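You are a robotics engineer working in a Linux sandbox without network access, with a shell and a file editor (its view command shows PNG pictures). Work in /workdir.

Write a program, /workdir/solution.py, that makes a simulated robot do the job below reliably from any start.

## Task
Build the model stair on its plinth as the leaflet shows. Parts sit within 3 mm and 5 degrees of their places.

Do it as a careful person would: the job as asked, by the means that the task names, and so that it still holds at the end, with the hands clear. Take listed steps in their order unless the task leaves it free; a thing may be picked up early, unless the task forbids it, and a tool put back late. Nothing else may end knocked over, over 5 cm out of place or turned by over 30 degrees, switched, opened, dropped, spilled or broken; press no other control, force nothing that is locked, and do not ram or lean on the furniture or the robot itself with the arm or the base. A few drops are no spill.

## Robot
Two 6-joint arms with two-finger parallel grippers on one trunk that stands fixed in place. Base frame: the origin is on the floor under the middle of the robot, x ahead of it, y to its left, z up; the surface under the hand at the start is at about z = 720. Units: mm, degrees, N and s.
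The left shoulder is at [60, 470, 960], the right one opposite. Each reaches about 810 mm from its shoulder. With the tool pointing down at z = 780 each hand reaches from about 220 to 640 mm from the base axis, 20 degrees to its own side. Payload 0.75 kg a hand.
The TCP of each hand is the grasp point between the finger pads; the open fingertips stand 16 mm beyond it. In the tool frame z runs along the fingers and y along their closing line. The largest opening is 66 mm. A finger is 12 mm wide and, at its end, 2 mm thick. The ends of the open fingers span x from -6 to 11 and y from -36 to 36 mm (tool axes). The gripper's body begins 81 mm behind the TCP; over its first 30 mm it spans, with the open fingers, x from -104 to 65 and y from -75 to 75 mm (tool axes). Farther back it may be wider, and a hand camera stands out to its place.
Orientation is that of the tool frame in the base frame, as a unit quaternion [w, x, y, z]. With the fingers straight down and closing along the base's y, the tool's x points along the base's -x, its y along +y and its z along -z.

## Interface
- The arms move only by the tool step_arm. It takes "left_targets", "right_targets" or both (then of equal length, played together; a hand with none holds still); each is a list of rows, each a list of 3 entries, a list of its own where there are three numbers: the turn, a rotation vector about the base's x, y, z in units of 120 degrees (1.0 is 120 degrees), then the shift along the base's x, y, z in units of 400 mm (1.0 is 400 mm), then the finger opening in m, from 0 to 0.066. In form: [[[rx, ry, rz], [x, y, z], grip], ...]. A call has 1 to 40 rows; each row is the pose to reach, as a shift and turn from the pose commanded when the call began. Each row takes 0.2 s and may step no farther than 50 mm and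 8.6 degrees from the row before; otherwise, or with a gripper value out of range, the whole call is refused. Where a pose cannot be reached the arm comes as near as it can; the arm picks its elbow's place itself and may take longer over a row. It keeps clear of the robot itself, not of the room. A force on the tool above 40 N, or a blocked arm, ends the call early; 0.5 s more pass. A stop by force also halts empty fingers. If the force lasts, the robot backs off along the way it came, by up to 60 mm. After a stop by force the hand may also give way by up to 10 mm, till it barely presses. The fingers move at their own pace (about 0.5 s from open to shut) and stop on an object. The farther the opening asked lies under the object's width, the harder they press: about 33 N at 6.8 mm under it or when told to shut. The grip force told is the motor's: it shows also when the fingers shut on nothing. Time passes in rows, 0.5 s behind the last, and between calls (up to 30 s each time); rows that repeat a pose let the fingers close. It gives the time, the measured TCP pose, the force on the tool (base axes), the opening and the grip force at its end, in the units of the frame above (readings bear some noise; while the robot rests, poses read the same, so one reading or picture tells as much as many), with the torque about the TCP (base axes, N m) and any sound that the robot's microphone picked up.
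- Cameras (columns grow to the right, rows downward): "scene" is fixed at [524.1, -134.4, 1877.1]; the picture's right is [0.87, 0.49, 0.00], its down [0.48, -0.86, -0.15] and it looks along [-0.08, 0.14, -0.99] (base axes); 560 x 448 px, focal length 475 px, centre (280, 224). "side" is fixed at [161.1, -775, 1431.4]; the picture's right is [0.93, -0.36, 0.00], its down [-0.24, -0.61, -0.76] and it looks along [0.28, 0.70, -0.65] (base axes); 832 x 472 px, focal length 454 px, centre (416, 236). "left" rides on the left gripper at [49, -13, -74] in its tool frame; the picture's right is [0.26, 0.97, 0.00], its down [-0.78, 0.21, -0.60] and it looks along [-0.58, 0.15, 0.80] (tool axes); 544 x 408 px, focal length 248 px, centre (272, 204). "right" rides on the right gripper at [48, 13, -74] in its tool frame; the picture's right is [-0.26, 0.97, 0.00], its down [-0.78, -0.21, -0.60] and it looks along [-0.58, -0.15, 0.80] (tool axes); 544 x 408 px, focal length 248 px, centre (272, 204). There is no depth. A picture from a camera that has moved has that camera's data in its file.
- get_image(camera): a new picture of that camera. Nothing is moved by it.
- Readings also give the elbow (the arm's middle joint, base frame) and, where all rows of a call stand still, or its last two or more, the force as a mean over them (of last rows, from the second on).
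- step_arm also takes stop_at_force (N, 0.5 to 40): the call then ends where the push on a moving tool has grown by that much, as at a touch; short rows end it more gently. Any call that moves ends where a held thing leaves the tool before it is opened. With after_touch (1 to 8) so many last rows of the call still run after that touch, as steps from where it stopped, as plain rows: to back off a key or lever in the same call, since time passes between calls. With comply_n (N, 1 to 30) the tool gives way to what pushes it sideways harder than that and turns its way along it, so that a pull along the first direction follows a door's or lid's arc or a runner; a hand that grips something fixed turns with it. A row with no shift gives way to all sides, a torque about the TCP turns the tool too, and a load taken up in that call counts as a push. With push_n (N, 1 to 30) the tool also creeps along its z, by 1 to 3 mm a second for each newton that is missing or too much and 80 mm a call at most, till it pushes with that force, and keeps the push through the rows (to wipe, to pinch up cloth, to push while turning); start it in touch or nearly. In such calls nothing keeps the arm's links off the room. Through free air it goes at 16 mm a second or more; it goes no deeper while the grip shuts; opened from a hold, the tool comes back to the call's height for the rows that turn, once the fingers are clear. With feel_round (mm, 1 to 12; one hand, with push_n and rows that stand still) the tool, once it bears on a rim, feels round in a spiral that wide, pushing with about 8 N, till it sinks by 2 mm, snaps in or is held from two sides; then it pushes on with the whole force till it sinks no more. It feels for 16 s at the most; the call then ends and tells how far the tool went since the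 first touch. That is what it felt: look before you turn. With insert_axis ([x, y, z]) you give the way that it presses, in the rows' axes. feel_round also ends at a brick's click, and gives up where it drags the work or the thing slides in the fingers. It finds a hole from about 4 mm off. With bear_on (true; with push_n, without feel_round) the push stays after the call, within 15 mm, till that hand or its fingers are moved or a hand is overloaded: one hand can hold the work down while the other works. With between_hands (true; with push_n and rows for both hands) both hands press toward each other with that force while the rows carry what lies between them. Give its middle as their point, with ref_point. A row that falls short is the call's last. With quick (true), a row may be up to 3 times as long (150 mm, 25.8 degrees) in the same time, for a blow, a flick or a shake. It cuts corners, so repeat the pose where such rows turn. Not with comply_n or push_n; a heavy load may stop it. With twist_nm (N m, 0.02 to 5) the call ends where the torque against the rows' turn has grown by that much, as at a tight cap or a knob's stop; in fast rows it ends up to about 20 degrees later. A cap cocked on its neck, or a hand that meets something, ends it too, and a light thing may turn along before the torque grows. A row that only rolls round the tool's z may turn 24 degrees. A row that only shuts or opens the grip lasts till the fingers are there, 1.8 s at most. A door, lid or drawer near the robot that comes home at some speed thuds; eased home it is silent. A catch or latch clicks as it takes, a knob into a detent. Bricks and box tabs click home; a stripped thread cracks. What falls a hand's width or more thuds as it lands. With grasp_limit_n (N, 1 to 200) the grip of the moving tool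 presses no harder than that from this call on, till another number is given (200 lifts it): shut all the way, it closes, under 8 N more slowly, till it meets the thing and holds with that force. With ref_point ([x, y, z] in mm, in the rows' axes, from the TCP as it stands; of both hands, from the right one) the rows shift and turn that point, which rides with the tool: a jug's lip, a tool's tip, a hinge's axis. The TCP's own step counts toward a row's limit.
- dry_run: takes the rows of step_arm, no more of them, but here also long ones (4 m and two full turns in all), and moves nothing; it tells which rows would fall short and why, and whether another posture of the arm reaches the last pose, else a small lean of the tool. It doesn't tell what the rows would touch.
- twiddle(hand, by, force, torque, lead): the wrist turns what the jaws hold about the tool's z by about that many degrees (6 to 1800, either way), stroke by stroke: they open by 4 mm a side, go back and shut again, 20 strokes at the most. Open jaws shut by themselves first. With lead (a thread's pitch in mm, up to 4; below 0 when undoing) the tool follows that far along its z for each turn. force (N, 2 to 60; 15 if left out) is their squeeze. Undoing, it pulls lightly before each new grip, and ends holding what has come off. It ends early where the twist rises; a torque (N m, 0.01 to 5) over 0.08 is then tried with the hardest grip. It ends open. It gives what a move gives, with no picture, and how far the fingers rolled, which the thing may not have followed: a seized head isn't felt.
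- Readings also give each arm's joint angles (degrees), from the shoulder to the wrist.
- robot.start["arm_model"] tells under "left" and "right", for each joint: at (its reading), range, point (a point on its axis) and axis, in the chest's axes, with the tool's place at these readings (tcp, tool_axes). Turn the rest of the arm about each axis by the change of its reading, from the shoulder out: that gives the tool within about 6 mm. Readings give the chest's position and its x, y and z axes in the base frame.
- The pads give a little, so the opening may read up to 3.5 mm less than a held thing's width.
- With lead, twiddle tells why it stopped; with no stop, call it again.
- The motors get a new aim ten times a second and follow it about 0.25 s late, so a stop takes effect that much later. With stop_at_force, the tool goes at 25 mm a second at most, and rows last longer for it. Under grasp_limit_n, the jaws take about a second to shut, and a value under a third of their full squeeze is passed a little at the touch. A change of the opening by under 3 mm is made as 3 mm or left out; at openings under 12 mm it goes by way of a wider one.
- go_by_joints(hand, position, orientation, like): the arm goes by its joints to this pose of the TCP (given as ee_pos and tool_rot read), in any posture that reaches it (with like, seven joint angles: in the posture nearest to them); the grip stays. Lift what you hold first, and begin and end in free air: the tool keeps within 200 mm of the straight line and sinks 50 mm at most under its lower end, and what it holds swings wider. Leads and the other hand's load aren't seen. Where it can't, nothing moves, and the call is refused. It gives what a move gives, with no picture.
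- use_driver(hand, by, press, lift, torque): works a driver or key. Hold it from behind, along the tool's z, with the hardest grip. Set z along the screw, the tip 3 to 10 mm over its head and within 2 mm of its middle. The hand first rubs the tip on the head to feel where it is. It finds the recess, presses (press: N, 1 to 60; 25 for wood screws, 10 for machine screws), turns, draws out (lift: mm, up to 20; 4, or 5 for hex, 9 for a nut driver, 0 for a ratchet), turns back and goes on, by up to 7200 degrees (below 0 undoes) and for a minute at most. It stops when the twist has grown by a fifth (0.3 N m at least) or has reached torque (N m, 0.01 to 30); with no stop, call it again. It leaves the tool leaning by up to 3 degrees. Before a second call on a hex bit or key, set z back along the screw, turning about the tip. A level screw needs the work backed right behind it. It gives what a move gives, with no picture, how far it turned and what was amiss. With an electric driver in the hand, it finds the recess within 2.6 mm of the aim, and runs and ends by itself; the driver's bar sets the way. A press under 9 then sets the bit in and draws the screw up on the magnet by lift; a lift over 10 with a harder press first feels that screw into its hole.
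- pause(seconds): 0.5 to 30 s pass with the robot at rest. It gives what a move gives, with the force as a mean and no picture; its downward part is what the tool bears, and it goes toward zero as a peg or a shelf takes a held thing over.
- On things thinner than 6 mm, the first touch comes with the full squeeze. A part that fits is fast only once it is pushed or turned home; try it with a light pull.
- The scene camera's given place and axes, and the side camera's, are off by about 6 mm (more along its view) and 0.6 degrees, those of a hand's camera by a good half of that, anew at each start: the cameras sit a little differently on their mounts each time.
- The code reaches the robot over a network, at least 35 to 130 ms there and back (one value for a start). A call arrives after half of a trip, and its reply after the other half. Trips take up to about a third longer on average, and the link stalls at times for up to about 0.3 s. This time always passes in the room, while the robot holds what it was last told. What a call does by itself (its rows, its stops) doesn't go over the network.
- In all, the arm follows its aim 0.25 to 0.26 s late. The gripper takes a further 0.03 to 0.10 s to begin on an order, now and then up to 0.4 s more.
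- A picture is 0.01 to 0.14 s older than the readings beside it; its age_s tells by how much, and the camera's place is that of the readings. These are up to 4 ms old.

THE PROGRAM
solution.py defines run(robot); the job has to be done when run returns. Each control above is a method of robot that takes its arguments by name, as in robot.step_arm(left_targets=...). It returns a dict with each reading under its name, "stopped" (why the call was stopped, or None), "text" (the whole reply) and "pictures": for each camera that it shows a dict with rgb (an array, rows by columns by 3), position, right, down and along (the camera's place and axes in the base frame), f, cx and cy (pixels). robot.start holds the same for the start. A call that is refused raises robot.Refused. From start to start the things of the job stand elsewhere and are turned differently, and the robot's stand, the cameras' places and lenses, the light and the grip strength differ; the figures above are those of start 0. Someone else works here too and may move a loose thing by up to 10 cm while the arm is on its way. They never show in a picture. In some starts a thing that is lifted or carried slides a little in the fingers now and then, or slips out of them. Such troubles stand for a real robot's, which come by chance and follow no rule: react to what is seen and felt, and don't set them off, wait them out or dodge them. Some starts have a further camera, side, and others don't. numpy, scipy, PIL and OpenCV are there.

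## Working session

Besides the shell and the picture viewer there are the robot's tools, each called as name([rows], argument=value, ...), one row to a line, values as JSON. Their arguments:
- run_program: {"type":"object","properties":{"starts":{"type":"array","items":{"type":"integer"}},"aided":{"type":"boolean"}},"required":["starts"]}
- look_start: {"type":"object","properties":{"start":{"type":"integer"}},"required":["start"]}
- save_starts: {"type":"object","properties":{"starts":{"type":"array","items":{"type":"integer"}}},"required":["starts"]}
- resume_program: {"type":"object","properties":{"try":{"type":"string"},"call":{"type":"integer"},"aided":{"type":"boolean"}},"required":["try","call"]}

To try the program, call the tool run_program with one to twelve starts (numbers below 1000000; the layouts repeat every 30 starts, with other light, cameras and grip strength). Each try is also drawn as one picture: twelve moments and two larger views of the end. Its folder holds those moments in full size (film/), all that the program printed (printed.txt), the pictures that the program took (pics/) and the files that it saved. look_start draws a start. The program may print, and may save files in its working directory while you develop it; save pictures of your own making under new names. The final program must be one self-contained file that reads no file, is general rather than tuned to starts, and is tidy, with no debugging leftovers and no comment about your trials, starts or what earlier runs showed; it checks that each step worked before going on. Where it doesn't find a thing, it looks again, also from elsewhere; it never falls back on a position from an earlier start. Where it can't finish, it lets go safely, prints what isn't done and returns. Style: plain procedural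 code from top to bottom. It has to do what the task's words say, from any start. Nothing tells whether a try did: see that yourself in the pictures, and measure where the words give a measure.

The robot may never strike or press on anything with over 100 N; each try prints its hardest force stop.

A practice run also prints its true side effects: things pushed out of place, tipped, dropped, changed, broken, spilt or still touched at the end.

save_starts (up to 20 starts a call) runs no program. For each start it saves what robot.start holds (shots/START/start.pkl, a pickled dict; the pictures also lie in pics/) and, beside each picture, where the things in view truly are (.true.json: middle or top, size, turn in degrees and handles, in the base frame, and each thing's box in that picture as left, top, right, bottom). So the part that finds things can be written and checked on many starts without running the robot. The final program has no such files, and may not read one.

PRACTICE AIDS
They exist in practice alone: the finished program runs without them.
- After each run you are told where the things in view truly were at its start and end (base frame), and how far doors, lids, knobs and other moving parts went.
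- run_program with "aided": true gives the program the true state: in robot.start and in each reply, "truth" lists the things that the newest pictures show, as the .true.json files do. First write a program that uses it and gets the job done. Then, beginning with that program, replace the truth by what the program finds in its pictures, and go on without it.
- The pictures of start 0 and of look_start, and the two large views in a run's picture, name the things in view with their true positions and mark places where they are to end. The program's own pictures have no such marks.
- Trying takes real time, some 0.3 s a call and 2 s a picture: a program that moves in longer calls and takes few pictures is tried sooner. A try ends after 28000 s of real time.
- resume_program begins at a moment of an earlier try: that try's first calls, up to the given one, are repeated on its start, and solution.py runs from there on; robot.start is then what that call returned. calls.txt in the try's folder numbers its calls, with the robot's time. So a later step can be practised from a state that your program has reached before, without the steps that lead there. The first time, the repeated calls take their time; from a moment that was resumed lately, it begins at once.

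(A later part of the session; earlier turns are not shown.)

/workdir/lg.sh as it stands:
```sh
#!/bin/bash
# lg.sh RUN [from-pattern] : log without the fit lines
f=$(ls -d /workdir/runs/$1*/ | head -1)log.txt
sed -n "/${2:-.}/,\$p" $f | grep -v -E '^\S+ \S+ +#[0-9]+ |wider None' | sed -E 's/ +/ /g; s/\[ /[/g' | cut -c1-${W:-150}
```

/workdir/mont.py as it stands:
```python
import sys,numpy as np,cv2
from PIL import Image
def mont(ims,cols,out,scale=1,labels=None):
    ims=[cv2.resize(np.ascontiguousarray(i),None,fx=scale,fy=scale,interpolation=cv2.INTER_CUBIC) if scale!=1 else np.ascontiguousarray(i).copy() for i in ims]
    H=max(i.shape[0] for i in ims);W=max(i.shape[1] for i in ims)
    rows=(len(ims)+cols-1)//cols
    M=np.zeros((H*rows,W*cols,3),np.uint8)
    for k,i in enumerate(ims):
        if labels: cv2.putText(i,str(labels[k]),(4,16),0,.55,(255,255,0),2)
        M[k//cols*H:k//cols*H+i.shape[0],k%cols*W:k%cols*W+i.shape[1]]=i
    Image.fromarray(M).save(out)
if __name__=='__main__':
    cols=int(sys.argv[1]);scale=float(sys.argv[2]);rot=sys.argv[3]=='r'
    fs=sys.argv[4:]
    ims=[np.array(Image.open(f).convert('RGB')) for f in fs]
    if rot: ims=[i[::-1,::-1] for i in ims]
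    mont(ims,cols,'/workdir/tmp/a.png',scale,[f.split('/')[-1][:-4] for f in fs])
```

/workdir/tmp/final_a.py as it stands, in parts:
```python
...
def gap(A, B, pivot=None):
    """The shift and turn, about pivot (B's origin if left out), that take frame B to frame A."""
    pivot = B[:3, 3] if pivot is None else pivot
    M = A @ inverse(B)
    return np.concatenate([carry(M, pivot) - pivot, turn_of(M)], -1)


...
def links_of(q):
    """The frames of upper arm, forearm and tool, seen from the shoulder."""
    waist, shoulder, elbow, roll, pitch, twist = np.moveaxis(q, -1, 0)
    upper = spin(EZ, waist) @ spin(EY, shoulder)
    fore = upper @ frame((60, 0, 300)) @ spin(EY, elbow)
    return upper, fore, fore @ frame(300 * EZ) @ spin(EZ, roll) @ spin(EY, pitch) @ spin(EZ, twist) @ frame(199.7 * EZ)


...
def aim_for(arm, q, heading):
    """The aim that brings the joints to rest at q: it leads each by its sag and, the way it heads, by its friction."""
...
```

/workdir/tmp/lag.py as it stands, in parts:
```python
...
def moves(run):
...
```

View /workdir/runs/033_start6/film.png

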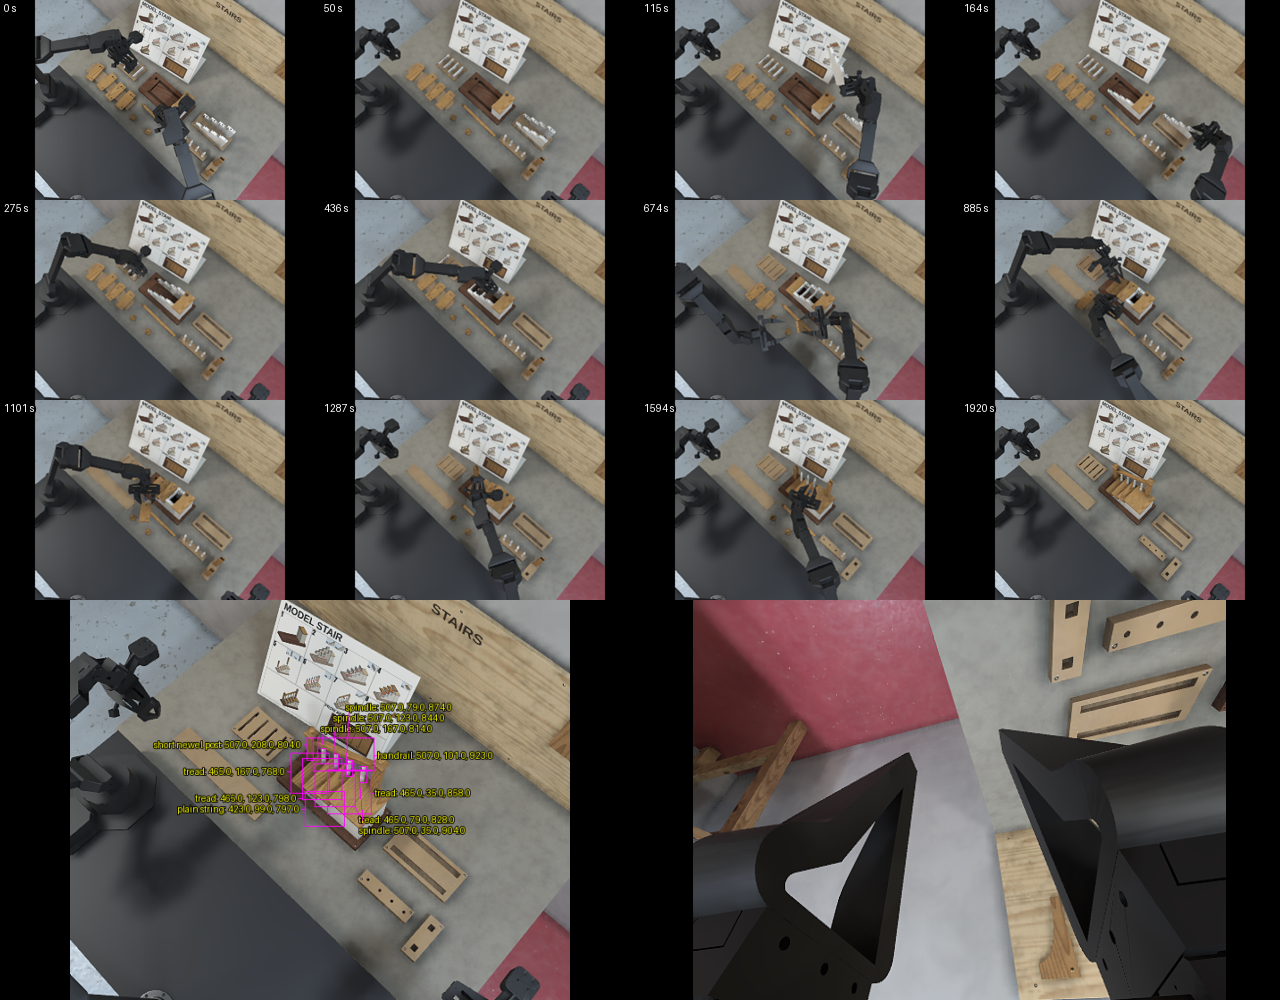

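```bash
cd /workdir; W=170 ./lg.sh 033_*1 "STATE tread 1" | grep -v -E "travel|seen|closed|sweep|wider" | sed '/STATE tread 2/q' | sed 's/^\[\([0-9]*\) [0-9|]*\]/\1/'; W=170 ./lg.sh 033_*6 "STATE tread 3" | grep -v -E "travel|seen|closed|sweep|wider" | sed '/STATE tread 4/q' | sed 's/^\[\([0-9]*\) [0-9|]*\]/\1/'; tail -1 runs/033_start1/log.txt runs/033_start6/log.txt
```

```text
284 STATE tread 1 call 284
288 inspect tread 1 [0.67 0.64 0.64 0.64 0.19 0.03] [-0.82 0.28 2.09] [-158.64 224.11 11.28]
288 PLAN tread 1 0 0 7.49 left at [-56. 1. -0.] dir [0.3 0. -0.9] cl [0. 1. 0.]
302 in hand 0.68 [-0.37 -0.22 -0.05 -0.33 -0.24 -0.68] 49.4
302 PLAN tread 1 0.12 0 1.67 left at [-56. 1. -1.] dir [0.3 -0. -0.9] cl [0. 1. -0.]
303 posts [1.15 1. 1.08 1.13 1.14 1.11 1.19 1.23 1.22 1.26 1.25 1.24 1.28 1.31]
306 at 0.66 [-0.7 10.73 35.4 -0.3 0.3 0.3 ]
309 at 0.76 [0.92 6.24 19.77 0.08 0.04 0.2 ]
313 lower 0 11.41 0.79 h 11.89 off [1.61 1.14 11.96 0.33 0. 0.18] F [2.4, -1.9, -0.6]
316 lower 1 3.89 0.8 h 6.64 off [1.68 1.15 6.57 0.19 -0.16 0.2 ] F [-0.2, -0.1, 1.2]
319 lower 0 -1.36 0.81 h 6.6 off [3.01 0.64 6.27 0.03 -0.47 -0.02] F [-2.7, 3.4, 8.8]
322 lower 1 -1.4 0.81 h 6.63 off [3.19 0.72 6.25 -0.03 -0.52 0.01] F [-3.6, 3.4, 9.8]
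325 lower 2 -1.37 0.8 h 7.1 off [3.17 0.94 6.6 -0.02 -0.66 0.11] F [-5.4, 8.0, 6.6]
328 lower 3 -0.9 0.79 h 6.93 off [3.54 0.49 6.46 -0.03 -0.63 -0.32] F [-0.7, 1.4, 6.4]
331 at 0.77 [-1. 5.24 20.5 -0.1 0.3 0.07]
334 at 0.73 [2.15 3.91 20.72 -0.05 -0.26 -0.09]
338 lower 0 14.49 0.76 h 14.49 off [4.36 7.67 14.46 0.4 0.17 0.93] F [-4.8, 7.2, 1.5]
341 lower 1 14.99 0.74 h 14.56 off [5.84 7.72 14.57 0.33 0.1 0.9 ] F [6.4, -3.0, -0.8]
344 lower 2 15.06 0.75 h 14.26 off [5.75 8.03 14.13 0.1 0.2 0.97] F [-0.3, 4.3, -0.8]
347 lower 3 14.76 0.76 h 14.57 off [5.01 7.99 14.55 0.34 0.15 0.92] F [-4.5, 8.7, 0.7]
350 at 0.73 [-0.61 3.92 20.77 -0.13 -0.09 0.13]
353 at 0.8 [-1.7 3.73 17.58 0.03 0.2 -0.27]
357 lower 0 12.44 0.78 h 12.25 off [1.12 1.4 12.26 0.18 -0.04 0.2 ] F [2.5, -1.9, -1.5]
360 lower 1 4.25 0.8 h 6.85 off [2.21 1.64 6.79 0.1 -0.12 0.29] F [-1.0, 2.4, 1.1]
363 lower 0 -1.15 0.8 h 6.81 off [2.94 1.25 6.34 -0.04 -0.63 0.1 ] F [-6.8, 7.5, 8.5]
366 lower 1 -1.19 0.8 h 6.37 off [3.22 1.14 6.07 -0.02 -0.39 -0. ] F [-4.4, 4.1, 9.5]
369 lower 2 -1.63 0.8 h 6.64 off [3.3 1.15 6.19 -0.21 -0.54 0.03] F [-6.4, 5.8, 9.6]
372 lower 3 -1.36 0.79 h 7.22 off [3.35 1.23 6.54 -0.1 -0.88 0.02] F [-6.4, 8.3, 7.2]
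375 at 0.77 [-1.22 4.76 19.92 0.04 0.13 -0.16]
378 at 0.76 [0.44 4.78 19.44 -0.11 0.02 0.06]
382 lower 0 13.46 0.79 h 12.26 off [0.29 2.6 11.98 0.06 0.4 0.51] F [-0.5, 1.4, -0.7]
385 lower 1 12.76 0.79 h 11.89 off [1.62 1.66 11.95 0.32 0.01 0.27] F [-1.3, 2.1, -0.8]
388 lower 2 3.89 0.8 h 7.06 off [2.31 1.67 6.61 0. -0.61 0.23] F [0.2, 1.2, 1.9]
391 lower 0 -0.94 0.79 h 6.42 off [3.08 1.22 6.04 -0.05 -0.5 0.01] F [-4.9, 6.6, 7.9]
394 lower 1 -1.58 0.81 h 6.22 off [3.16 1.25 5.91 -0.05 -0.41 0.11] F [-6.9, 8.9, 9.6]
397 lower 2 -1.78 0.79 h 6.39 off [3.21 1.12 6. -0.18 -0.47 -0.1 ] F [-6.0, 7.5, 4.7]
400 lower 3 -1.61 0.81 h 6.61 off [2.97 1.32 6.1 -0.27 -0.61 0.17] F [-9.1, 11.3, 5.1]
402 PLAN tread 1 1.12 0 2.86 left at [-56. 1. -1.] dir [0.3 -0. -0.9] cl [0. 1. -0.]
404 posts [1.01 1.13 1.16 1.16 1.17 1.17 1.03 1.15 1.23 1.22 1.23 1.37 1.33 1.3 ]
407 at 0.72 [-0.6 11.24 35.15 -0.6 -0.01 0.06]
410 at 0.78 [0.72 4.28 19.81 -0.12 -0.11 -0.16]
414 lower 0 12.91 0.76 h 12.31 off [2.09 2.92 12.15 0.23 0.29 0.59] F [-2.6, 3.2, -0.3]
417 lower 1 12.81 0.79 h 12.2 off [2.76 2.86 12.21 0.13 -0.04 0.47] F [2.4, 0.3, -0.7]
420 lower 2 12.7 0.79 h 11.25 off [0.48 0.02 11.14 0.1 0.18 0.24] F [0.3, 0.7, -2.3]
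423 lower 3 3.25 0.78 h 1.61 off [-0.39 0.78 1.61 0.19 0.06 -0.13] F [-2.0, 1.5, -2.4]
428 PUT tread 1 0.8 [-0.53 0.56 0.03 -0.28 -0. -0.09]
428 STATE tread 2 call 428
373 STATE tread 3 call 373
376 inspect tread 3 [0.53 0.16 0.16 0.08 0.06 0.04] [-0.97 0.31 -1.76] [-166.32 217.7 11.39]
376 PLAN tread 3 0 0 11.14 left at [55. 1. -0.] dir [-0. 0. -1.] cl [0. 1. 0.] -> right at [-57. 1. -0.] dir [0.8 0. -0.6] cl [-0. -1. -0.]
386 in hand 0.75 [-0.71 -0.37 0.23 -0.11 -0.26 -0.52] 49.4
386 PLAN tread 3 0.12 0 10.12 left at [54. 1. -0.] dir [-0. -0. -1.] cl [0. 1. -0.] -> right at [-57. 1. -0.] dir [0.8 0. -0.6] cl [-0. -1. -0.]
399 in hand 0.84 [1.32 0.27 0.27 0.06 0.81 -0.24] 49.4
399 PLAN tread 3 0.25 0 1.71 right at [-58. 1. -1.] dir [0.8 -0. -0.7] cl [-0. -1. -0.]
402 posts [0.87 0.97 0.91 0.84 1.08 1.07 1.12 1.01 0.9 0.94 1.05 1.01 0.96 0.97]
406 at 0.64 [-0.96 10.77 37.12 1.28 1.4 -0.23]
409 at 0.7 [-0.49 3.17 14.94 -0.43 0.29 0.02]
413 lower 0 8.34 0.77 h 8.0 off [-4.04 2.22 7.98 0.13 0.08 1.06] F [1.0, 0.6, -2.4]
416 lower 1 8.5 0.8 h 8.74 off [-4.99 1.83 8.57 0.38 0.35 0.73] F [4.8, 15.7, -1.8]
419 lower 2 9.24 0.8 h 7.42 off [-4.98 1.94 7.18 0.02 0.33 0.93] F [6.6, 21.1, -4.0]
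422 lower 3 7.92 0.81 h 6.95 off [-5.28 1.84 6.76 -0.11 0.22 0.85] F [3.5, 9.5, -3.9]
425 at 0.62 [-2.17 5.25 20.92 0.03 0.47 0.07]
428 at 0.69 [-2.13 4.31 16.63 -0.02 0.32 -0.01]
432 lower 0 12.94 0.75 h 12.46 off [-3.7 2.22 12.22 -0.2 0.26 0.95] F [2.9, 7.7, -3.5]
435 lower 1 12.96 0.74 h 14.25 off [-3.51 2.12 14.08 -0.02 0.23 0.71] F [-1.8, -4.9, -1.1]
438 lower 2 14.75 0.74 h 15.63 off [-4.36 1.92 15.34 -0.06 0.37 0.64] F [4.1, 13.6, -2.1]
441 lower 3 16.13 0.76 h 15.34 off [-4.71 2.07 15.06 -0.25 0.3 0.81] F [4.9, 19.9, -3.2]
444 at 0.61 [-1.99 4.68 20.65 0.12 0.5 0.08]
447 at 0.65 [-1.38 4.35 20.94 0.13 0.21 -0.12]
451 lower 0 13.82 0.73 h 12.97 off [-3.86 2.07 12.74 -0.19 0.25 1.08] F [-0.8, -3.6, -2.0]
454 lower 1 13.47 0.81 h 9.53 off [-5.38 1.97 9.22 -0.46 0.28 1.23] F [4.7, 15.8, -4.3]
457 lower 0 10.03 0.79 h 10.17 off [-4.35 1.73 9.99 0.17 0.31 0.65] F [3.1, 10.7, -1.4]
460 lower 1 2.17 0.75 h 7.19 off [-3.33 1.81 7.09 -0.11 -0.1 0.7 ] F [-1.4, -5.2, 0.1]
463 lower 2 7.69 0.78 h 7.99 off [-3.8 1.62 7.83 -0.13 0.17 0.75] F [-1.8, -8.1, -1.8]
466 lower 3 -0.01 0.73 h 23.68 off [-4.77 2.22 14.76 -1.26 -11.73 1.26] F [-2.9, -9.8, 0.3]
469 at 0.65 [-1.9 5.08 22.66 -0.63 -2.55 0.19]
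472 at 0.74 [-1.96 2.64 7.93 -0.05 0.77 0.17]
476 lower 0 7.33 0.79 h 11.13 off [-4.43 2.03 10.06 0.03 -1.46 1.19] F [6.8, 20.5, -1.8]
479 lower 1 3.13 0.79 h 6.92 off [-3.37 1.81 6.94 0.14 -0.02 0.51] F [5.6, 17.4, 0.4]
482 lower 0 -1.08 0.76 h 17.77 off [-3.63 1.84 11.96 -0.72 -7.66 0.6 ] F [-0.2, -2.1, -1.8]
482 PLAN tread 3 1.25 0 16.27 right at [-59. 2. -0.] dir [0.4 -0. -0.9] cl [-0. -1. -0.] -> left at [21. -0. 3.] dir [-0.5 0. 0.9] cl [0. -1. 0.] -> right at [-
497 in hand 0.58 [0.1 0.06 0.79 0.44 0.46 -0.43] 52.1
497 PLAN tread 3 1.38 0 10.43 left at [21. -0. 2.] dir [-0.5 -0. 0.9] cl [0. -1. -0.] -> right at [-57. 1. -0.] dir [0.8 0. -0.6] cl [-0. -1. -0.]
510 in hand 0.78 [1.65 0.19 0.44 -0.16 -0.17 -0.23] 49.4
510 PLAN tread 3 1.5 0 1.56 right at [-58. 1. -1.] dir [0.8 0. -0.6] cl [-0. -1. -0.]
514 posts [0.86 1.01 0.88 0.82 0.93 0.99 0.8 1.06 0.96 0.93 1. 0.93 0.88 0.92]
518 at 0.69 [-1.57 10.3 33.01 1.1 1.07 0.17]
521 at 0.74 [-1.02 3.22 13.16 -0.46 0.49 0.03]
525 lower 0 13.36 0.73 h 13.52 off [-2.71 -0.32 13.25 -0.64 0.16 0.31] F [0.5, 2.0, -1.7]
528 lower 1 5.52 0.67 h 8.14 off [-3. -0.93 8.16 0.53 0.15 0.14] F [1.9, 4.7, -1.2]
531 lower 0 0.14 0.77 h 7.37 off [-1.04 -0.87 5.78 0.33 -2.26 0.16] F [0.5, 5.6, -0.5]
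534 lower 1 -0.63 0.79 h 1.17 off [-2.05 -1.14 1.08 0.07 -0.14 0.29] F [2.7, 10.0, -0.7]
539 PUT tread 3 0.74 [-0.71 -0.33 0.44 1.36 0.16 0.22]
539 STATE tread 4 call 539tail: option used in invalid context -- 1
```

```bash
cd /workdir; cat tmp/lag.py | head -40; cat dev.py; for d in runs/033*; do tail -n 1 $d/log.txt; done
```

```text
import sys;sys.path.insert(0,'/workdir')
from dev import *
def moves(run):
    tr=pickle.load(open(glob.glob('/workdir/runs/%s*/trace.pkl'%run)[0],'rb'))
    last={};out=[]
    for c,n,k,r,b,held in tr:
        if 'left_ee_pos' not in r: continue
        q={a:joints_of(read_tool(r,a)) for a in SHOULDERS}
        if n=='step_arm' and b is not None and last:
            a='left' if 'left_targets' in k else 'right'
            out.append(dict(c=c,arm=a,q0=last[a],q=q[a],b=b,held=held and held[a],f=np.array(r[a+'_ft_force']),t=r['clock'],w=r[a+'_width']))
        last=q
    return out
Z=dict(sag=np.zeros(6),play=np.zeros(6))
if __name__=='__main__':
  for run in sys.argv[1:]:
    M=moves(run);rows=[]
    for m in M:
        b=m['b']
        if len(b)<4 or np.abs(b-b[0]).max()<1e-9: continue
        lead=b[-2];h=np.sign(lead-b[-1])*(np.abs(lead-b[-1])>0.03)
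        res=lead-aim_for(Z,m['q'],h)   # extra lead that was needed
        moved=(m['q']-m['q0'])*h>0.12
        rows.append((m['c'],m['arm'],h,res,moved,size((m['q']-m['q0'])*LEVERS),m['held']))
    print(run,len(rows))
    for j in range(6):
        same=[];opp=[];al=[]
        for a,b in zip(rows,rows[1:]):
            if a[1]==b[1] and b[5]<80 and a[4][j] and b[4][j] and not b[6]:
                (same if a[2][j]==b[2][j] else opp).append((a[3][j],b[3][j]))
            if b[4][j] and not b[6]: al.append((b[2][j],b[3][j]))
        al=np.array(al);s=np.array(same);o=np.array(opp)
        f=lambda s:'n%d r%.2f sd%.2f sdd%.2f'%(len(s),np.corrcoef(s.T)[0,1],s[:,1].std(),(s[:,1]-s[:,0]).std()) if len(s)>4 else '-'
        print(' j',j,'+ %.2f±%.2f  - %.2f±%.2f'%(al[al[:,0]>0,1].mean(),al[al[:,0]>0,1].std(),al[al[:,0]<0,1].mean(),al[al[:,0]<0,1].std()),'same',f(s),'opp',f(o))
import sys,pickle,glob,time
sys.path.insert(0,'/workdir')
from mont import mont
RESUME=None;LAST=99
for _f in sorted(glob.glob('/workdir/src/*.py'))+['/workdir/devhook.py']: exec(compile(open(_f).read(),_f,'exec'),globals())
DEV['save']=False
def load_shot(run,n):
    d=pickle.load(open(glob.glob('/workdir/runs/%s*/dbg/%d.pkl'%(run,n))[0],'rb'))
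    v=view_of(dict(rgb=cv2.imdecode(d['png'],1),f=d['f'],cx=d['centre'][0]+.5,cy=d['centre'][1]+.5),d['T'])
    d['view']=v;d['edges']={k:(x.astype(float) if x.dtype==np.float32 else x) for k,x in d['edges'].items()};d['edges']['view']=v
    return d
def world_at(run,d,tag=None):
    """world as at a shot (arms at their believed tool poses)"""
    world=dict(parts=parts_list(),fixed=[(f,np.eye(4)) for f in [PLINTH]+RACKS])
    load_state(world,sorted(glob.glob('/workdir/runs/%s*/st/%s.pkl'%(run,tag or '*')))[0])
    P=d['poses']
    for n,a in world['arms'].items():
        a['width']=P[n][1];a['q']=joints_for(a,P[n][0]);a['held']=None
    for p in world['parts']:
        p['T']=None
        if p['name'] in P:
            T,p['done'],p['holder']=P[p['name']]
            p['T']=T if not p['holder'] else inverse(P[p['holder']][0])@T
            if p['holder']: world['arms'][p['holder']]['held']=p
    return world
[1040 1897|985] FINISHED []
[944 1920|965] FINISHED []
```

```bash
cd /workdir; cat > tmp/j1.py <<'EOF'
import sys;sys.path.insert(0,'/workdir/tmp')
from lag import *
run,a,b=sys.argv[1],int(sys.argv[2]),int(sys.argv[3])
for m in moves(run):
    if a<=m['c']<=b and m['held']:
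        B=m['b'];T=links_of(m['q'])[2]
        h=np.sign(B[-2]-B[-1])*(np.abs(B[-2]-B[-1])>0.03)
        nominal=B[-1]-(aim_for(Z,m['q'],0)-m['q'])
        print(m['c'],len(B),'h',h.astype(int),'moved',m['q']-m['q0'],'q-nom',m['q']-nominal,'mm',gap(T,links_of(nominal)[2])[:3].round(1))
print(m['q'])
EOF
OMP_NUM_THREADS=1 python3 tmp/j1.py 033_*6 400 482 | sed -E 's/ +/ /g; s/\[ /[/g'
```

```text
401 40 h [-1 -1 1 1 1 1] moved [12.4 8.11 -25.19 -64.79 16.61 -172.82] q-nom [-0.09 -1.38 1.01 0.09 -0.29 0.6 ] mm [-0.3 -2.2 8.4]
402 14 h [1 1 -1 -1 -1 -1] moved [4.87 15.72 -4.07 -8.17 -8.71 -54.65] q-nom [0.02 -0.15 -0.01 -0.1 0.13 -0.1 ] mm [0.1 -0.1 1.9]
407 11 h [1 1 1 -1 -1 1] moved [0.05 0.12 4.87 -2.59 -2.15 3.11] q-nom [-0.06 0.09 0.32 -0.08 -0.04 -0. ] mm [0.3 -1.4 -2.7]
410 5 h [1 1 -1 -1 -1 1] moved [0.05 0.89 -0.13 -0.35 -0.41 0.82] q-nom [0.01 0.31 0.35 -0.37 -0.13 0.39] mm [0.1 -1.3 -4.6]
411 10 h [-1 -1 1 -1 -1 1] moved [0.15 -2.15 4.05 -0.62 -1.99 1.37] q-nom [0.35 -0.1 0.39 -0.23 -0.57 -0.12] mm [-3.3 2.9 -0.6]
414 7 h [-1 1 -1 1 1 -1] moved [0.04 0.31 -1.04 0.64 0.83 -0.29] q-nom [0.36 -0.16 0.22 0.14 -0.37 0.06] mm [-3.8 2.9 0.1]
417 28 h [-1 -1 1 -1 -1 1] moved [0.08 0.25 -0.16 -0.15 0.17 -0.28] q-nom [0.41 -0.11 0.64 -0.19 -0.63 0.11] mm [-4.1 2.5 -2.1]
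420 32 h [-1 -1 1 -1 -1 1] moved [0.08 0.18 -0.19 -0.16 0.21 0.17] q-nom [0.46 -0.12 0.61 -0.27 -0.47 0.18] mm [-4.4 2.4 -1.6]
423 9 h [-1 1 -1 1 1 -1] moved [-0.23 0.71 -4.4 1.55 2.41 -2.85] q-nom [0.04 -0.29 0.8 0.08 -0.47 0.36] mm [-1.1 -0.2 -1.6]
426 5 h [-1 1 -1 -1 -1 1] moved [-0.02 0.25 0.51 -0.38 -0.4 0.61] q-nom [0.08 0.01 0.55 -0.19 -0.28 0.41] mm [-0.9 -0.4 -2.9]
429 6 h [-1 1 -1 -1 -1 0] moved [-0.11 0.47 -0.01 -0.13 -0.39 0.56] q-nom [-0.03 -0.14 0.46 -0.09 -0.24 0.42] mm [0.1 -0.6 -0.9]
430 10 h [-1 -1 1 -1 -1 0] moved [0.13 -2.06 4.05 -0.72 -1.74 0.79] q-nom [0.34 -0.14 0.51 -0.18 -0.66 -0.23] mm [-3.2 2.7 -1. ]
433 7 h [-1 1 -1 -1 1 0] moved [0.02 0.17 -0.68 0.12 0.48 -0.09] q-nom [0.34 -0.11 0.13 -0.1 -0.36 -0.2 ] mm [-3.1 3. 0.7]
436 28 h [1 -1 1 1 1 0] moved [0.07 -0.24 0.16 0.08 0.09 0.22] q-nom [0.38 -0.3 0.5 -0.02 -0.5 0.18] mm [-3.9 2.8 0.3]
439 32 h [-1 -1 1 -1 -1 0] moved [0.05 -0.1 0.3 -0.23 -0.18 0.06] q-nom [0.45 -0.03 0.35 -0.17 -0.46 -0.09] mm [-4.2 3.1 -1.3]
442 8 h [-1 1 -1 1 1 0] moved [-0.16 1.13 -3.73 0.95 1.71 -1.66] q-nom [0.02 -0.36 0.63 0.1 -0.44 0.16] mm [-0.8 0.2 -0. ]
445 5 h [-1 1 -1 -1 1 0] moved [0. 0.04 0.45 -0.42 -0.23 0.72] q-nom [0.04 -0.39 0.55 -0.11 -0.22 0.4 ] mm [-0.5 -0.1 1.3]
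448 7 h [-1 1 -1 -1 -1 0] moved [0. 0.89 -0.18 -0.21 -0.2 0.86] q-nom [0.05 -0.11 0.12 -0.06 0.14 0.54] mm [-0.4 -0.4 0.7]
449 10 h [-1 -1 1 -1 -1 0] moved [0.07 -2.15 4.27 -0.67 -2.01 0.52] q-nom [0.35 -0.12 0.39 -0.11 -0.54 -0.29] mm [-3.5 2.8 -0.7]
452 7 h [-1 1 -1 -1 1 0] moved [0.2 0.45 -0.1 -0.28 0.15 0.14] q-nom [0.54 -0.02 0.9 -0.52 -0.71 0.14] mm [-5. 2.5 -3.8]
455 7 h [-1 1 -1 0 1 0] moved [-0.13 0.25 -0.76 0.34 0.3 0.14] q-nom [0.37 -0.3 0.47 -0. -0.46 0.12] mm [-3.9 2.7 0.5]
458 8 h [-1 1 -1 -1 0 0] moved [0.03 0.45 0.02 -0.71 -0.26 0.38] q-nom [0.37 -0.72 0.69 -0.47 -0.43 -0.02] mm [-2.8 2.8 5. ]
461 29 h [-1 -1 1 -1 -1 0] moved [-0.04 -0.23 0.17 0.41 0. -0.23] q-nom [0.35 -0.27 0.6 -0.16 -0.54 0.18] mm [-3.5 2.4 -0.2]
464 33 h [-1 1 -1 1 1 0] moved [-0.04 0.38 -0.06 0.06 -0.25 0.44] q-nom [0.31 -0.72 0.72 0.04 -0.46 0.07] mm [-3.4 2.4 3.6]
467 22 h [-1 1 -1 1 1 0] moved [-2.93 2. -13.55 16.13 7.36 -13.94] q-nom [0.06 -0.45 1.2 0.01 -0.6 0.43] mm [-1.3 -0.4 -1.9]
470 8 h [-1 1 -1 1 1 0] moved [-0.94 1.43 -2.1 3.57 1.04 -2.12] q-nom [-0.02 0.49 0.82 0.18 -0.46 0.23] mm [-1.3 -1.8 -10.4]
473 7 h [1 1 -1 -1 1 0] moved [0.04 0.82 -1.14 -0.26 0.37 -0.35] q-nom [-0.1 -0.16 1.65 0.08 -1.02 0.33] mm [-0.2 -1.6 -7.5]
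474 12 h [-1 -1 1 -1 -1 0] moved [0.24 -3.52 6.77 -0.8 -3.46 1.61] q-nom [0.41 -0.78 1.75 -0.14 -1.28 -0.06] mm [-4.3 2.5 -0.9]
477 10 h [-1 1 -1 1 1 0] moved [-0.4 1.9 -4.09 1.89 2.34 -1.48] q-nom [0.39 -0.18 0.06 -0. -0.1 0.04] mm [-3.6 2.8 1.7]
480 8 h [-1 1 -1 -1 -1 0] moved [-0.04 0.03 0.48 -0.18 -0.58 -0.06] q-nom [0.37 -0.47 0.41 -0.17 -0.37 -0.22] mm [-2.9 2.9 3.3]
[-0.35 -45.11 130.04 0.18 80.01 -0.13]
```

```bash
cd /workdir; awk '{split($1,a,"["); if (a[2]>=404 && a[2]<=451) print}' runs/033_start6/log.txt | sed -E 's/ +/ /g; s/\[ /[/g; s/^\[([0-9]+) [0-9|]+\]/\1/' | cut -c1-170
```

```text
406 wider None 0.69 0.7 [0.4 0.14 -0.32 0.18 0.09 0. ]
406 #258 right None n 548 q 0.69 x [0.28 0.14 -0.04 0.08 0.02 -0. ] sd [0.14 0.1 0.23 0.08 0.09 0.06]
406 #259 left None n 553 q 0.75 x [-0.06 0.2 0.13 -0.05 0.08 -0.08] sd [0.09 0.15 0.18 0.08 0.09 0.07]
406 wider tread 3 0.64 0.66 [0.16 -0.42 -0.5 2.11 1.26 -0.3 ]
406 #260 right tread 3 n 109 q 0.59 x [0.03 -0.16 -0.2 -0.01 0.92 -0.15] sd [0.32 0.13 0.46 0.7 0.79 0.3 ]
406 #261 left tread 3 n 176 q 0.64 x [0.16 -0.28 -0.26 1.31 0.3 -0.01] sd [0.13 0.32 0.28 0.32 0.26 0.24]
406 at 0.64 [-0.96 10.77 37.12 1.28 1.4 -0.23]
409 wider None 0.65 0.65 [0.24 -0.14 -0.26 0.16 0.17 -0.02]
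409 #262 right None n 446 q 0.64 x [0.14 -0.09 -0.09 0.06 0.07 -0.02] sd [0.13 0.1 0.16 0.07 0.08 0.07]
409 #263 left None n 527 q 0.79 x [-0.04 -0.05 -0.08 -0.03 0.03 -0.03] sd [0.08 0.13 0.14 0.07 0.07 0.06]
409 #264 right tread 3 n 108 q 0.7 x [0.02 0.03 -0.05 -0.05 -0.03 0.05] sd [0.18 0.11 0.26 0.33 0.24 0.19]
409 #265 left tread 3 n 192 q 0.74 x [-0.13 -0.27 0.1 0.09 -0.05 -0.03] sd [0.12 0.24 0.23 0.26 0.2 0.19]
409 at 0.7 [-0.49 3.17 14.94 -0.43 0.29 0.02]
413 #266 right tread 3 n 102 q 0.76 x [-0. 0.12 -0.06 -0.07 0.04 0.27] sd [0.22 0.11 0.34 0.4 0.53 0.22]
413 #267 left tread 3 n 214 q 0.78 x [-0.02 -0.32 -0.09 0.27 -0.13 -0.02] sd [0.13 0.37 0.38 0.32 0.27 0.22]
413 lower 0 8.34 0.77 h 8.0 off [-4.04 2.22 7.98 0.13 0.08 1.06] F [1.0, 0.6, -2.4]
416 #268 right tread 3 n 101 q 0.77 x [-0.02 0.04 0.02 -0.08 -0.04 0.14] sd [0.24 0.11 0.35 0.42 0.56 0.23]
416 #269 left tread 3 n 210 q 0.81 x [0.11 -0.21 -0.04 0.19 -0.02 0.02] sd [0.13 0.39 0.4 0.33 0.28 0.22]
416 lower 1 8.5 0.8 h 8.74 off [-4.99 1.83 8.57 0.38 0.35 0.73] F [4.8, 15.7, -1.8]
419 #270 right tread 3 n 102 q 0.78 x [-0. -0. -0.06 -0.11 0.08 0.05] sd [0.24 0.11 0.36 0.44 0.56 0.22]
419 #271 left tread 3 n 208 q 0.81 x [0. -0.07 -0.28 0.14 -0.02 0.01] sd [0.13 0.4 0.41 0.34 0.29 0.22]
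419 lower 2 9.24 0.8 h 7.42 off [-4.98 1.94 7.18 0.02 0.33 0.93] F [6.6, 21.1, -4.0]
422 #272 right tread 3 n 102 q 0.78 x [-0.02 -0. 0.04 -0.12 0.02 0.03] sd [0.24 0.11 0.36 0.45 0.56 0.22]
422 #273 left tread 3 n 213 q 0.83 x [0.08 -0.08 -0.01 0.09 -0.07 -0.01] sd [0.13 0.39 0.41 0.35 0.29 0.23]
422 lower 3 7.92 0.81 h 6.95 off [-5.28 1.84 6.76 -0.11 0.22 0.85] F [3.5, 9.5, -3.9]
425 #274 right None n 476 q 0.7 x [0.01 -0.5 -0.17 0.11 0.06 -0.04] sd [0.13 0.1 0.18 0.09 0.09 0.07]
425 #275 left None n 527 q 0.77 x [0.05 0.19 -0.1 -0.03 0.02 0.01] sd [0.08 0.13 0.14 0.07 0.07 0.06]
425 wider tread 3 0.62 0.62 [-0.28 -0.06 -0.22 -1.88 0.2 -0.14]
425 #276 right tread 3 n 107 q 0.66 x [-0.03 -0.05 0.05 -0.07 0.02 -0.03] sd [0.18 0.1 0.27 0.34 0.29 0.17]
425 #277 left tread 3 n 198 q 0.61 x [-0.26 -0.19 0.23 -0.13 -0.03 -0.06] sd [0.12 0.26 0.24 0.27 0.21 0.17]
425 at 0.62 [-2.17 5.25 20.92 0.03 0.47 0.07]
428 wider None 0.69 0.68 [-0.29 -0.02 -0.2 0.13 0.02 0. ]
428 #278 right None n 449 q 0.68 x [-0.26 -0.01 -0.14 0.07 0. -0.02] sd [0.12 0.09 0.15 0.07 0.08 0.06]
428 #279 left None n 519 q 0.77 x [-0.02 0.12 -0.02 -0.03 0.03 0.02] sd [0.08 0.12 0.13 0.07 0.07 0.06]
428 wider tread 3 0.69 0.69 [0.03 -0.28 0.1 0.21 0.12 -0.27]
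428 #280 right tread 3 n 107 q 0.65 x [0.01 -0.03 0.01 -0.05 0.03 -0.01] sd [0.15 0.1 0.21 0.29 0.21 0.15]
428 #281 left tread 3 n 204 q 0.72 x [0.02 -0.28 0.06 0.06 -0.01 -0.03] sd [0.11 0.22 0.21 0.23 0.18 0.15]
428 at 0.69 [-2.13 4.31 16.63 -0.02 0.32 -0.01]
432 #282 right tread 3 n 102 q 0.74 x [0.02 0.08 -0.09 -0.1 0.02 0.1 ] sd [0.22 0.11 0.33 0.38 0.54 0.21]
432 #283 left tread 3 n 213 q 0.77 x [-0.07 -0.31 -0.07 0.12 -0.03 -0.03] sd [0.13 0.37 0.37 0.31 0.27 0.21]
432 lower 0 12.94 0.75 h 12.46 off [-3.7 2.22 12.22 -0.2 0.26 0.95] F [2.9, 7.7, -3.5]
435 #284 right tread 3 n 103 q 0.75 x [0.03 0.01 0.01 -0.11 -0.04 0. ] sd [0.23 0.11 0.35 0.42 0.56 0.22]
435 #285 left tread 3 n 212 q 0.75 x [0.04 -0.18 -0.23 0.12 0.12 0.04] sd [0.13 0.39 0.38 0.33 0.27 0.22]
435 lower 1 12.96 0.74 h 14.25 off [-3.51 2.12 14.08 -0.02 0.23 0.71] F [-1.8, -4.9, -1.1]
438 #286 right tread 3 n 102 q 0.73 x [-0.03 0. 0.04 -0.11 0.06 -0.07] sd [0.24 0.11 0.36 0.43 0.57 0.22]
438 #287 left tread 3 n 206 q 0.76 x [-0.03 0.32 -0.21 -0.19 -0.02 0.11] sd [0.13 0.4 0.38 0.33 0.28 0.23]
438 lower 2 14.75 0.74 h 15.63 off [-4.36 1.92 15.34 -0.06 0.37 0.64] F [4.1, 13.6, -2.1]
441 #288 right tread 3 n 102 q 0.76 x [0.01 -0.01 -0.06 -0.14 0.08 -0.06] sd [0.24 0.11 0.36 0.44 0.56 0.22]
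441 #289 left tread 3 n 205 q 0.77 x [0.14 -0.06 -0.06 0.03 0.02 0.05] sd [0.13 0.4 0.39 0.34 0.28 0.23]
441 lower 3 16.13 0.76 h 15.34 off [-4.71 2.07 15.06 -0.25 0.3 0.81] F [4.9, 19.9, -3.2]
444 #290 right None n 462 q 0.7 x [-0.07 -0.41 -0.33 0.05 0.03 0.02] sd [0.13 0.1 0.19 0.09 0.09 0.07]
444 #291 left None n 542 q 0.78 x [-0.14 0.2 0.01 -0.04 0. 0.05] sd [0.08 0.13 0.13 0.07 0.07 0.06]
444 wider tread 3 0.61 0.6 [-0.29 0.05 -0.42 -1.86 0.3 -0.07]
444 #292 right tread 3 n 109 q 0.66 x [-0.03 -0. 0. -0.07 0. -0.02] sd [0.18 0.1 0.27 0.33 0.28 0.17]
444 #293 left tread 3 n 201 q 0.61 x [-0.31 -0.15 0.1 -0.06 0.06 -0.02] sd [0.12 0.25 0.24 0.27 0.21 0.17]
444 at 0.61 [-1.99 4.68 20.65 0.12 0.5 0.08]
447 #294 right None n 461 q 0.7 x [-0.14 0.11 -0. 0.07 0.01 0.01] sd [0.12 0.09 0.15 0.07 0.08 0.06]
447 #295 left None n 555 q 0.77 x [-0.03 0.11 0.01 -0.03 -0.01 0.04] sd [0.08 0.12 0.13 0.07 0.07 0.06]
447 wider tread 3 0.65 0.65 [0.11 -0.15 -0.3 -0.53 0.1 -0.29]
447 #296 right tread 3 n 109 q 0.66 x [-0.06 0.01 -0.02 -0.07 0.01 -0.02] sd [0.15 0.1 0.21 0.28 0.21 0.15]
447 #297 left tread 3 n 200 q 0.66 x [0.17 -0.1 -0. -0.02 0. -0. ] sd [0.11 0.22 0.21 0.23 0.18 0.15]
447 at 0.65 [-1.38 4.35 20.94 0.13 0.21 -0.12]
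451 #298 right tread 3 n 102 q 0.74 x [0.02 0.1 -0.01 -0.07 -0.05 0.15] sd [0.22 0.11 0.34 0.38 0.54 0.22]
451 #299 left tread 3 n 209 q 0.76 x [-0.06 -0.48 0.26 0.2 0.01 -0.05] sd [0.13 0.38 0.38 0.31 0.27 0.21]
451 lower 0 13.82 0.73 h 12.97 off [-3.86 2.07 12.74 -0.19 0.25 1.08] F [-0.8, -3.6, -2.0]
```

```bash
cd /workdir; f() { W=150 ./lg.sh $1 "STATE $2" | grep -v -E "travel|seen|closed|sweep|wider|in hand" | sed "/STATE $3/q" | sed 's/^\[\([0-9]*\) [0-9|]*\]/\1/; s/ F \[.*//'; }; f '033_*1' "spindle 2" "spindle 3"; f '033_*1' "riser 3" "tread 1";  f '033_*1' "tread 3" "short post"; f '033_*6' "plain" "riser 1" | grep lower; f '033_*6' "handrail" "xx"
```

```text
772 STATE spindle 2 call 772
772 PLAN spindle 2 0 0 2.04 right at [0. -1. 78.] dir [0.4 -0.7 -0.5] cl [-1. -0. 0.]
783 PLAN spindle 2 0.12 0 0.94 right at [0. -1. 78.] dir [0.4 -0.8 -0.5] cl [-1. -0. -0.]
784 posts [2.71 2.88 2.68 2.56 2.85 2.89 2.86 2.68 2.88 2.82 2.99 3.36 2.48 3.15]
788 at 0.72 [0.46 0.91 48.11 1.38 -1.11 0.17]
791 at 0.64 [0.86 0.61 31.8 -0.02 -0.26 0.03]
795 lower 0 14.35 0.59 h 20.91 off [-0.31 0.55 20.91 0.13 0.37 -0.18]
798 lower 1 12.91 0.53 h 20.53 off [-0.33 0.04 20.52 -1.28 0.49 0.01]
801 lower 2 12.53 0.61 h 20.79 off [0.73 0.9 20.79 0.21 0.13 -0.12]
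804 lower 3 12.79 0.61 h 21.15 off [0.71 0.87 21.15 0.52 -0.45 -0.06]
807 at 0.66 [-0.1 -0.27 35.85 0.91 -0.18 -0.21]
810 at 0.63 [-1.01 0.55 32.43 0.43 0.01 0.15]
814 lower 0 16.38 0.55 h 20.91 off [0.16 -0. 20.91 -0.19 -0.29 0.12]
817 lower 0 12.91 0.57 h 20.57 off [0.36 0.27 20.57 -0.24 -0.16 0.07]
820 lower 1 12.57 0.58 h 20.48 off [0.56 0.69 20.48 -0.03 0.02 -0.18]
823 lower 2 12.48 0.62 h 20.69 off [0.73 1.66 20.69 -0.05 0.02 0.17]
826 lower 3 12.69 0.6 h 20.59 off [0.26 1.79 20.59 -0.13 0.15 -0.05]
829 at 0.62 [-2.02 -0.83 33.16 -0.01 0.28 0.14]
832 at 0.65 [-0.59 -0.33 31.38 -0.05 -0.03 0.16]
836 lower 0 16.28 0.62 h 20.71 off [-0.68 -0.12 20.71 -0.41 -0.02 0.22]
839 lower 0 12.71 0.61 h 10.5 off [-0.44 -0.06 10.49 0.45 -0.17 -0.48]
842 lower 0 2.5 0.64 h 1.67 off [-1.47 -0.8 1.67 0.25 -0.33 -0.26]
847 PUT spindle 2 0.7 [-0.49 0.05 0.33 0.11 -0.09 -0. ]
847 STATE spindle 3 call 847
192 STATE riser 3 call 192
192 PLAN riser 3 0 0 0.29 left at [-0. -0. 7.] dir [-0.3 -0. -0.9] cl [-0. 1. -0.]
203 PLAN riser 3 0.12 0 0.21 left at [-1. 0. 8.] dir [-0.3 0. -0.9] cl [0. 1. 0.]
204 posts [2.2 2.12 2.13 2.66 2.18 2.36 2.18 1.94 1.9 2.1 2.01 2.54 2.27 2.54]
207 at 0.59 [0.13 3.78 53.75 -0.51 -0.11 -0.08]
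210 at 0.51 [0.79 2.05 40.38 0.1 -0.13 0.15]
214 lower 0 27.66 0.66 h 30.93 off [0.69 1.97 30.83 0.02 0.15 0.12]
217 lower 0 22.93 0.65 h 30.32 off [2.57 2.05 30.13 -0.04 0.27 0.09]
220 lower 1 22.32 0.6 h 30.44 off [4.38 1.77 30.34 -0.35 -0.15 0.16]
223 lower 2 22.44 0.66 h 20.59 off [-1.14 0.22 20.44 0.09 0.22 0.1 ]
226 lower 0 12.59 0.69 h 12.33 off [-1.67 0.05 12.26 -0.08 -0.1 -0.04]
229 lower 0 4.33 0.83 h 3.66 off [-2.04 0.82 3.55 0.06 0.15 0.02]
232 lower 0 -2 0.83 h -0.52 off [-0.91 0.52 -0.59 -0.28 -0.1 0.07]
237 PUT riser 3 0.93 [-0.14 0.23 -0.59 0.52 -0.05 -0.03]
237 STATE riser 4 call 237
237 PLAN riser 4 0 0 2.15 left at [15. 0. 7.] dir [0.6 0. -0.8] cl [0. -1. 0.]
250 PLAN riser 4 0.12 0 0.02 left at [14. -0. 8.] dir [0.6 -0. -0.8] cl [-0. -1. 0.]
251 posts [1.74 2.76 2.46 2.78 2.76 2.33 2.67 2.02 2.72 2.7 1.83 2.77 1.89 2.68]
254 at 0.67 [0.09 6.24 51.14 -0.26 -0.17 0.16]
257 at 0.54 [-0.83 1.13 41.56 -0.05 0.49 -0.07]
261 lower 0 26.46 0.57 h 32.28 off [-0.21 1.15 32.2 -0.08 -0.12 0.07]
264 lower 1 24.28 0.55 h 31.39 off [1.35 -0.87 31.03 -0.55 -0.52 -0.07]
267 lower 2 23.39 0.59 h 28.1 off [-0.42 0.64 27.78 -0.16 0.47 0.16]
270 lower 0 20.1 0.56 h 18.99 off [-1.08 1.47 18.79 0.01 0.28 0.21]
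273 lower 0 10.99 0.69 h 12.58 off [0.8 0.58 12.55 -0.14 0.05 0.11]
276 lower 0 4.58 0.83 h 5.77 off [-1.73 0.51 5.75 0.08 -0.03 -0.17]
279 lower 0 -2 0 h 0.25 off [-0.61 0.16 0.14 -0.01 -0.17 -0.08]
284 PUT riser 4 0.92 [0.33 0.07 -0.45 0.54 -0.06 0.07]
284 STATE tread 1 call 284
496 STATE tread 3 call 496
499 inspect tread 3 [0.55 0.55 0.19 0.18 0.1 0.04] [-0.87 0.3 0.17] [-162.91 393.09 11.41]
499 PLAN tread 3 0 0 10.04 left at [55. 1. -0.] dir [-0. 0. -1.] cl [0. 1. 0.] -> right at [-57. 1. -0.] dir [0.9 0. -0.5] cl [-0. -1. -0.]
510 PLAN tread 3 0.12 0 8.97 left at [56. 1. 0.] dir [-0. -0. -1.] cl [-0. 1. -0.] -> right at [-57. 1. -0.] dir [0.9 0. -0.5] cl [-0. -1. -
524 PLAN tread 3 0.25 0 0.75 right at [-58. 1. 1.] dir [0.9 0. -0.5] cl [0. -1. -0.]
526 posts [0.76 0.85 0.81 0.81 0.81 0.85 0.88 0.8 0.81 0.87 0.78 0.95 0.96 1.03]
530 at 0.68 [-0.66 11.19 34.68 1.27 0.66 -0.25]
533 at 0.74 [-1.32 5. 15.99 -0.34 0.1 0.19]
537 lower 0 13.47 0.76 h 13.89 off [-2.78 1.47 13.94 0.27 0.01 0.37]
540 lower 1 14.39 0.78 h 14.22 off [-3.18 1.7 14.13 -0. 0.12 0.38]
543 lower 2 14.72 0.78 h 14.31 off [-1.04 -1.3 14.04 -0.07 0.35 -0.16]
546 lower 3 6.31 0.79 h 6.25 off [0.36 -0.88 6.1 0.32 0.31 -0.25]
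549 lower 0 -1.75 0.74 h 0.02 off [0.6 -0.63 -0.1 0.21 -0.23 -0.03]
554 PUT tread 3 0.75 [0.28 -0.3 -0.05 0.74 -0.01 -0.13]
554 STATE tread 4 call 554
557 inspect tread 4 [0.54 0.54 0.19 0.17 0.16 0.05] [-0.33 0.13 0.08] [-162.77 141.27 11.86]
557 PLAN tread 4 0 0 13.66 left at [55. 1. -0.] dir [-0. 0. -1.] cl [0. 1. 0.] -> right at [-57. 1. -0.] dir [0.6 0. -0.8] cl [-0. -1. -0.]
568 PLAN tread 4 0.12 0 12.75 left at [55. 1. -1.] dir [-0. -0. -1.] cl [-0. 1. -0.] -> right at [-57. 1. -0.] dir [0.6 0. -0.8] cl [-0. -1
582 PLAN tread 4 0.25 0 6.71 right at [-58. 1. -1.] dir [0.6 0. -0.8] cl [0. -1. -0.]
585 posts [1.09 0.99 1.19 1.14 1.13 1.17 1.31 1.15 0.92 1.45 1.34 1.22 1.13 1.27]
589 at 0.72 [-1.46 10.91 34.27 1.02 1.12 -0.27]
592 at 0.62 [-0.11 5.58 17.54 -0.2 -0.07 0.01]
596 lower 0 4.06 0.7 h 4.8 off [-1.24 0.3 4.74 -0.13 0.04 0.17]
599 lower 1 -2 0.67 h 2.34 off [-2.19 1.19 2.18 0.31 -0.32 0.54]
604 PUT tread 4 0.68 [-1.53 2.61 3.83 -8.5 0.58 -0.1 ]
607 PUT tread 4 0.63 [-1.11 2.58 3. -12.36 -0.39 0.22]
609 PUT tread 4 0.68 [-1.59 2.82 3.58 -11.61 0.04 0.4 ]
609 PLAN tread 4 1.25 0 8.47 left at [-57. 1. -0.] dir [0.6 0. -0.8] cl [-0. -1. -0.]
622 PLAN tread 4 1.38 0 9.2 left at [-58. 1. -3.] dir [0.6 0. -0.8] cl [0. -1. 0.]
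623 posts [1.05 1.02 1.09 1.05 1.18 1.18 1.14 1.36 1.3 1.26 1.31 1.27 1.43 1.52]
626 at 0.84 [-1.12 13.24 38.29 -0.92 0.36 0.17]
629 at 0.72 [-1.76 4.98 18.01 -0.09 -0.03 -0.24]
633 lower 0 7.84 0.69 h 8.61 off [-0.75 0.66 8.45 0.02 -0.22 0.17]
636 lower 1 0.61 0.7 h 2.63 off [-0.35 1.16 2.26 -0.35 -0.39 0.6 ]
639 lower 0 -2 0.71 h 2.61 off [0.15 1.12 2.14 -0.38 -0.52 0.5 ]
642 lower 1 -2 0.7 h 2.61 off [0.31 1.22 2.13 -0.33 -0.56 0.44]
645 lower 2 -2 0.78 h 2.02 off [-0.56 0.55 1.7 0.08 -0.45 0.12]
650 PUT tread 4 0.79 [0.43 0.18 -0.2 -0.89 0.23 -0.56]
650 STATE short post call 650
48 lower 0 5.84 0.86 h 10.07 off [-2.04 -0.32 9.82 0.16 0.84 0.18]
51 lower 0 2.07 0.85 h 9.98 off [-0.65 -0.01 9.63 -0.23 0.02 -0.35]
54 lower 1 1.98 0.81 h 0.53 off [-0.67 -0.17 0.3 0.15 -0.15 -0.14]
97 lower 0 14.0 0.83 h 13.1 off [-1.45 0.38 12.52 0.38 0.31 0.13]
100 lower 1 5.1 0.82 h 10.16 off [0.39 -0.08 9.82 0.22 0.15 -0.07]
103 lower 2 2.16 0.79 h 0.66 off [-0.14 -0.05 0.55 -0.07 -0.2 0.06]
828 STATE handrail call 828
831 inspect handrail [0.63 0.58 0.58 0.56 0.42 0.35] [0.07 0.52 -2.02] [-120.42 -56.97 0.41]
831 PLAN handrail 0 0 4.72 left at [0. 65. 6.] dir [0. -0.3 -0.9] cl [-1. 0. -0.]
843 PLAN handrail 0.12 0 0.08 left at [-0. 65. 6.] dir [-0. -0.3 -0.9] cl [-1. 0. 0.]
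844 posts [2.38 2.17 3.2 3.77 2.61 3.09 2.96 2.58 2.44 2.63 2.77 1.46 2.21 1.83]
848 at 0.62 [0.89 0.25 68.72 1.01 2.29 -1.27]
851 at 0.69 [-0.89 0.45 54.75 0.01 0.59 -0.62]
855 lower 0 37.36 0.66 h 36.06 off [-1.12 0.62 35.85 0.12 0.32 -0.1 ]
858 lower 0 28.06 0.65 h 27.07 off [-2.39 0.69 26.71 0.21 0.44 -0.07]
861 lower 0 19.07 0.64 h 19.76 off [1.38 0.04 19.56 0.12 -0.19 0.08]
864 lower 0 11.76 0.61 h 11.57 off [-1.12 1.08 11.12 0.26 0.06 0.06]
867 lower 0 3.57 0.54 h 3.61 off [-0.95 0.57 3.17 0.26 0.01 -0.06]
870 lower 0 -2 0.53 h 0.05 off [0.07 0.42 -0.18 0.13 -0.32 -0.03]
875 PUT handrail 0.56 [0.18 0.49 0.16 0.22 0.19 -0.08]
875 STATE lower cap call 875
879 inspect lower cap [0.79 0.78 0.77 0.76 0.75 0.75] [-0.09 0.33 114.16] [-204.61 -68.7 0.13]
879 PLAN lower cap 0 0 3.06 left at [-0. -8. 5.] dir [-0. -0. -1.] cl [1. -0. 0.]
889 PLAN lower cap 0.12 0 0.03 left at [0. -8. 6.] dir [-0. 0. -1.] cl [1. -0. -0.]
890 posts [2.2 1.97 2.7 2. 1.93 2.12 1.94 2.49 2.51 1.75 1.66 1.81 1.78 1.74]
894 at 0.67 [-0.47 1.39 34.85 -0.31 -0.32 0.04]
897 at 0.66 [-0.5 -0.17 17.31 -0.38 -0.07 -0.04]
901 lower 0 2.63 0.63 h 1.48 off [0.23 -0.49 1.45 -0.13 0.02 0.02]
906 PUT lower cap 0.67 [-0.25 0.1 0.16 -0.02 -0.08 0.28]
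906 STATE upper cap call 906
911 inspect upper cap [0.75 0.75 0.73 0.73 0.73 0.71] [-0.09 0.08 -68.28] [-203.99 43.67 0.18]
911 PLAN upper cap 0 0 6.67 right at [-1. 0. 23.] dir [-0.8 0. -0.6] cl [-0. -1. 0.]
924 PLAN upper cap 0.12 0 0.99 right at [-1. 0. 25.] dir [-0.8 0. -0.6] cl [0. -1. -0.]
925 posts [1.22 1.34 1.3 1.13 1.31 1.33 1.39 1.25 0.91 1.38 1.09 1.3 1.16 1.19]
929 at 0.54 [-2.07 -0.56 35.62 0.14 0.39 0.42]
932 at 0.62 [-2.89 -0.7 15.98 0.19 0.47 0.01]
936 lower 0 -0.84 0.66 h 0.02 off [-0.55 -0.21 -0.02 0.24 0. 0. ]
941 PUT upper cap 0.63 [-0.34 -0.2 -0.32 -0.11 -0.12 0.07]
944 FINISHED []
```

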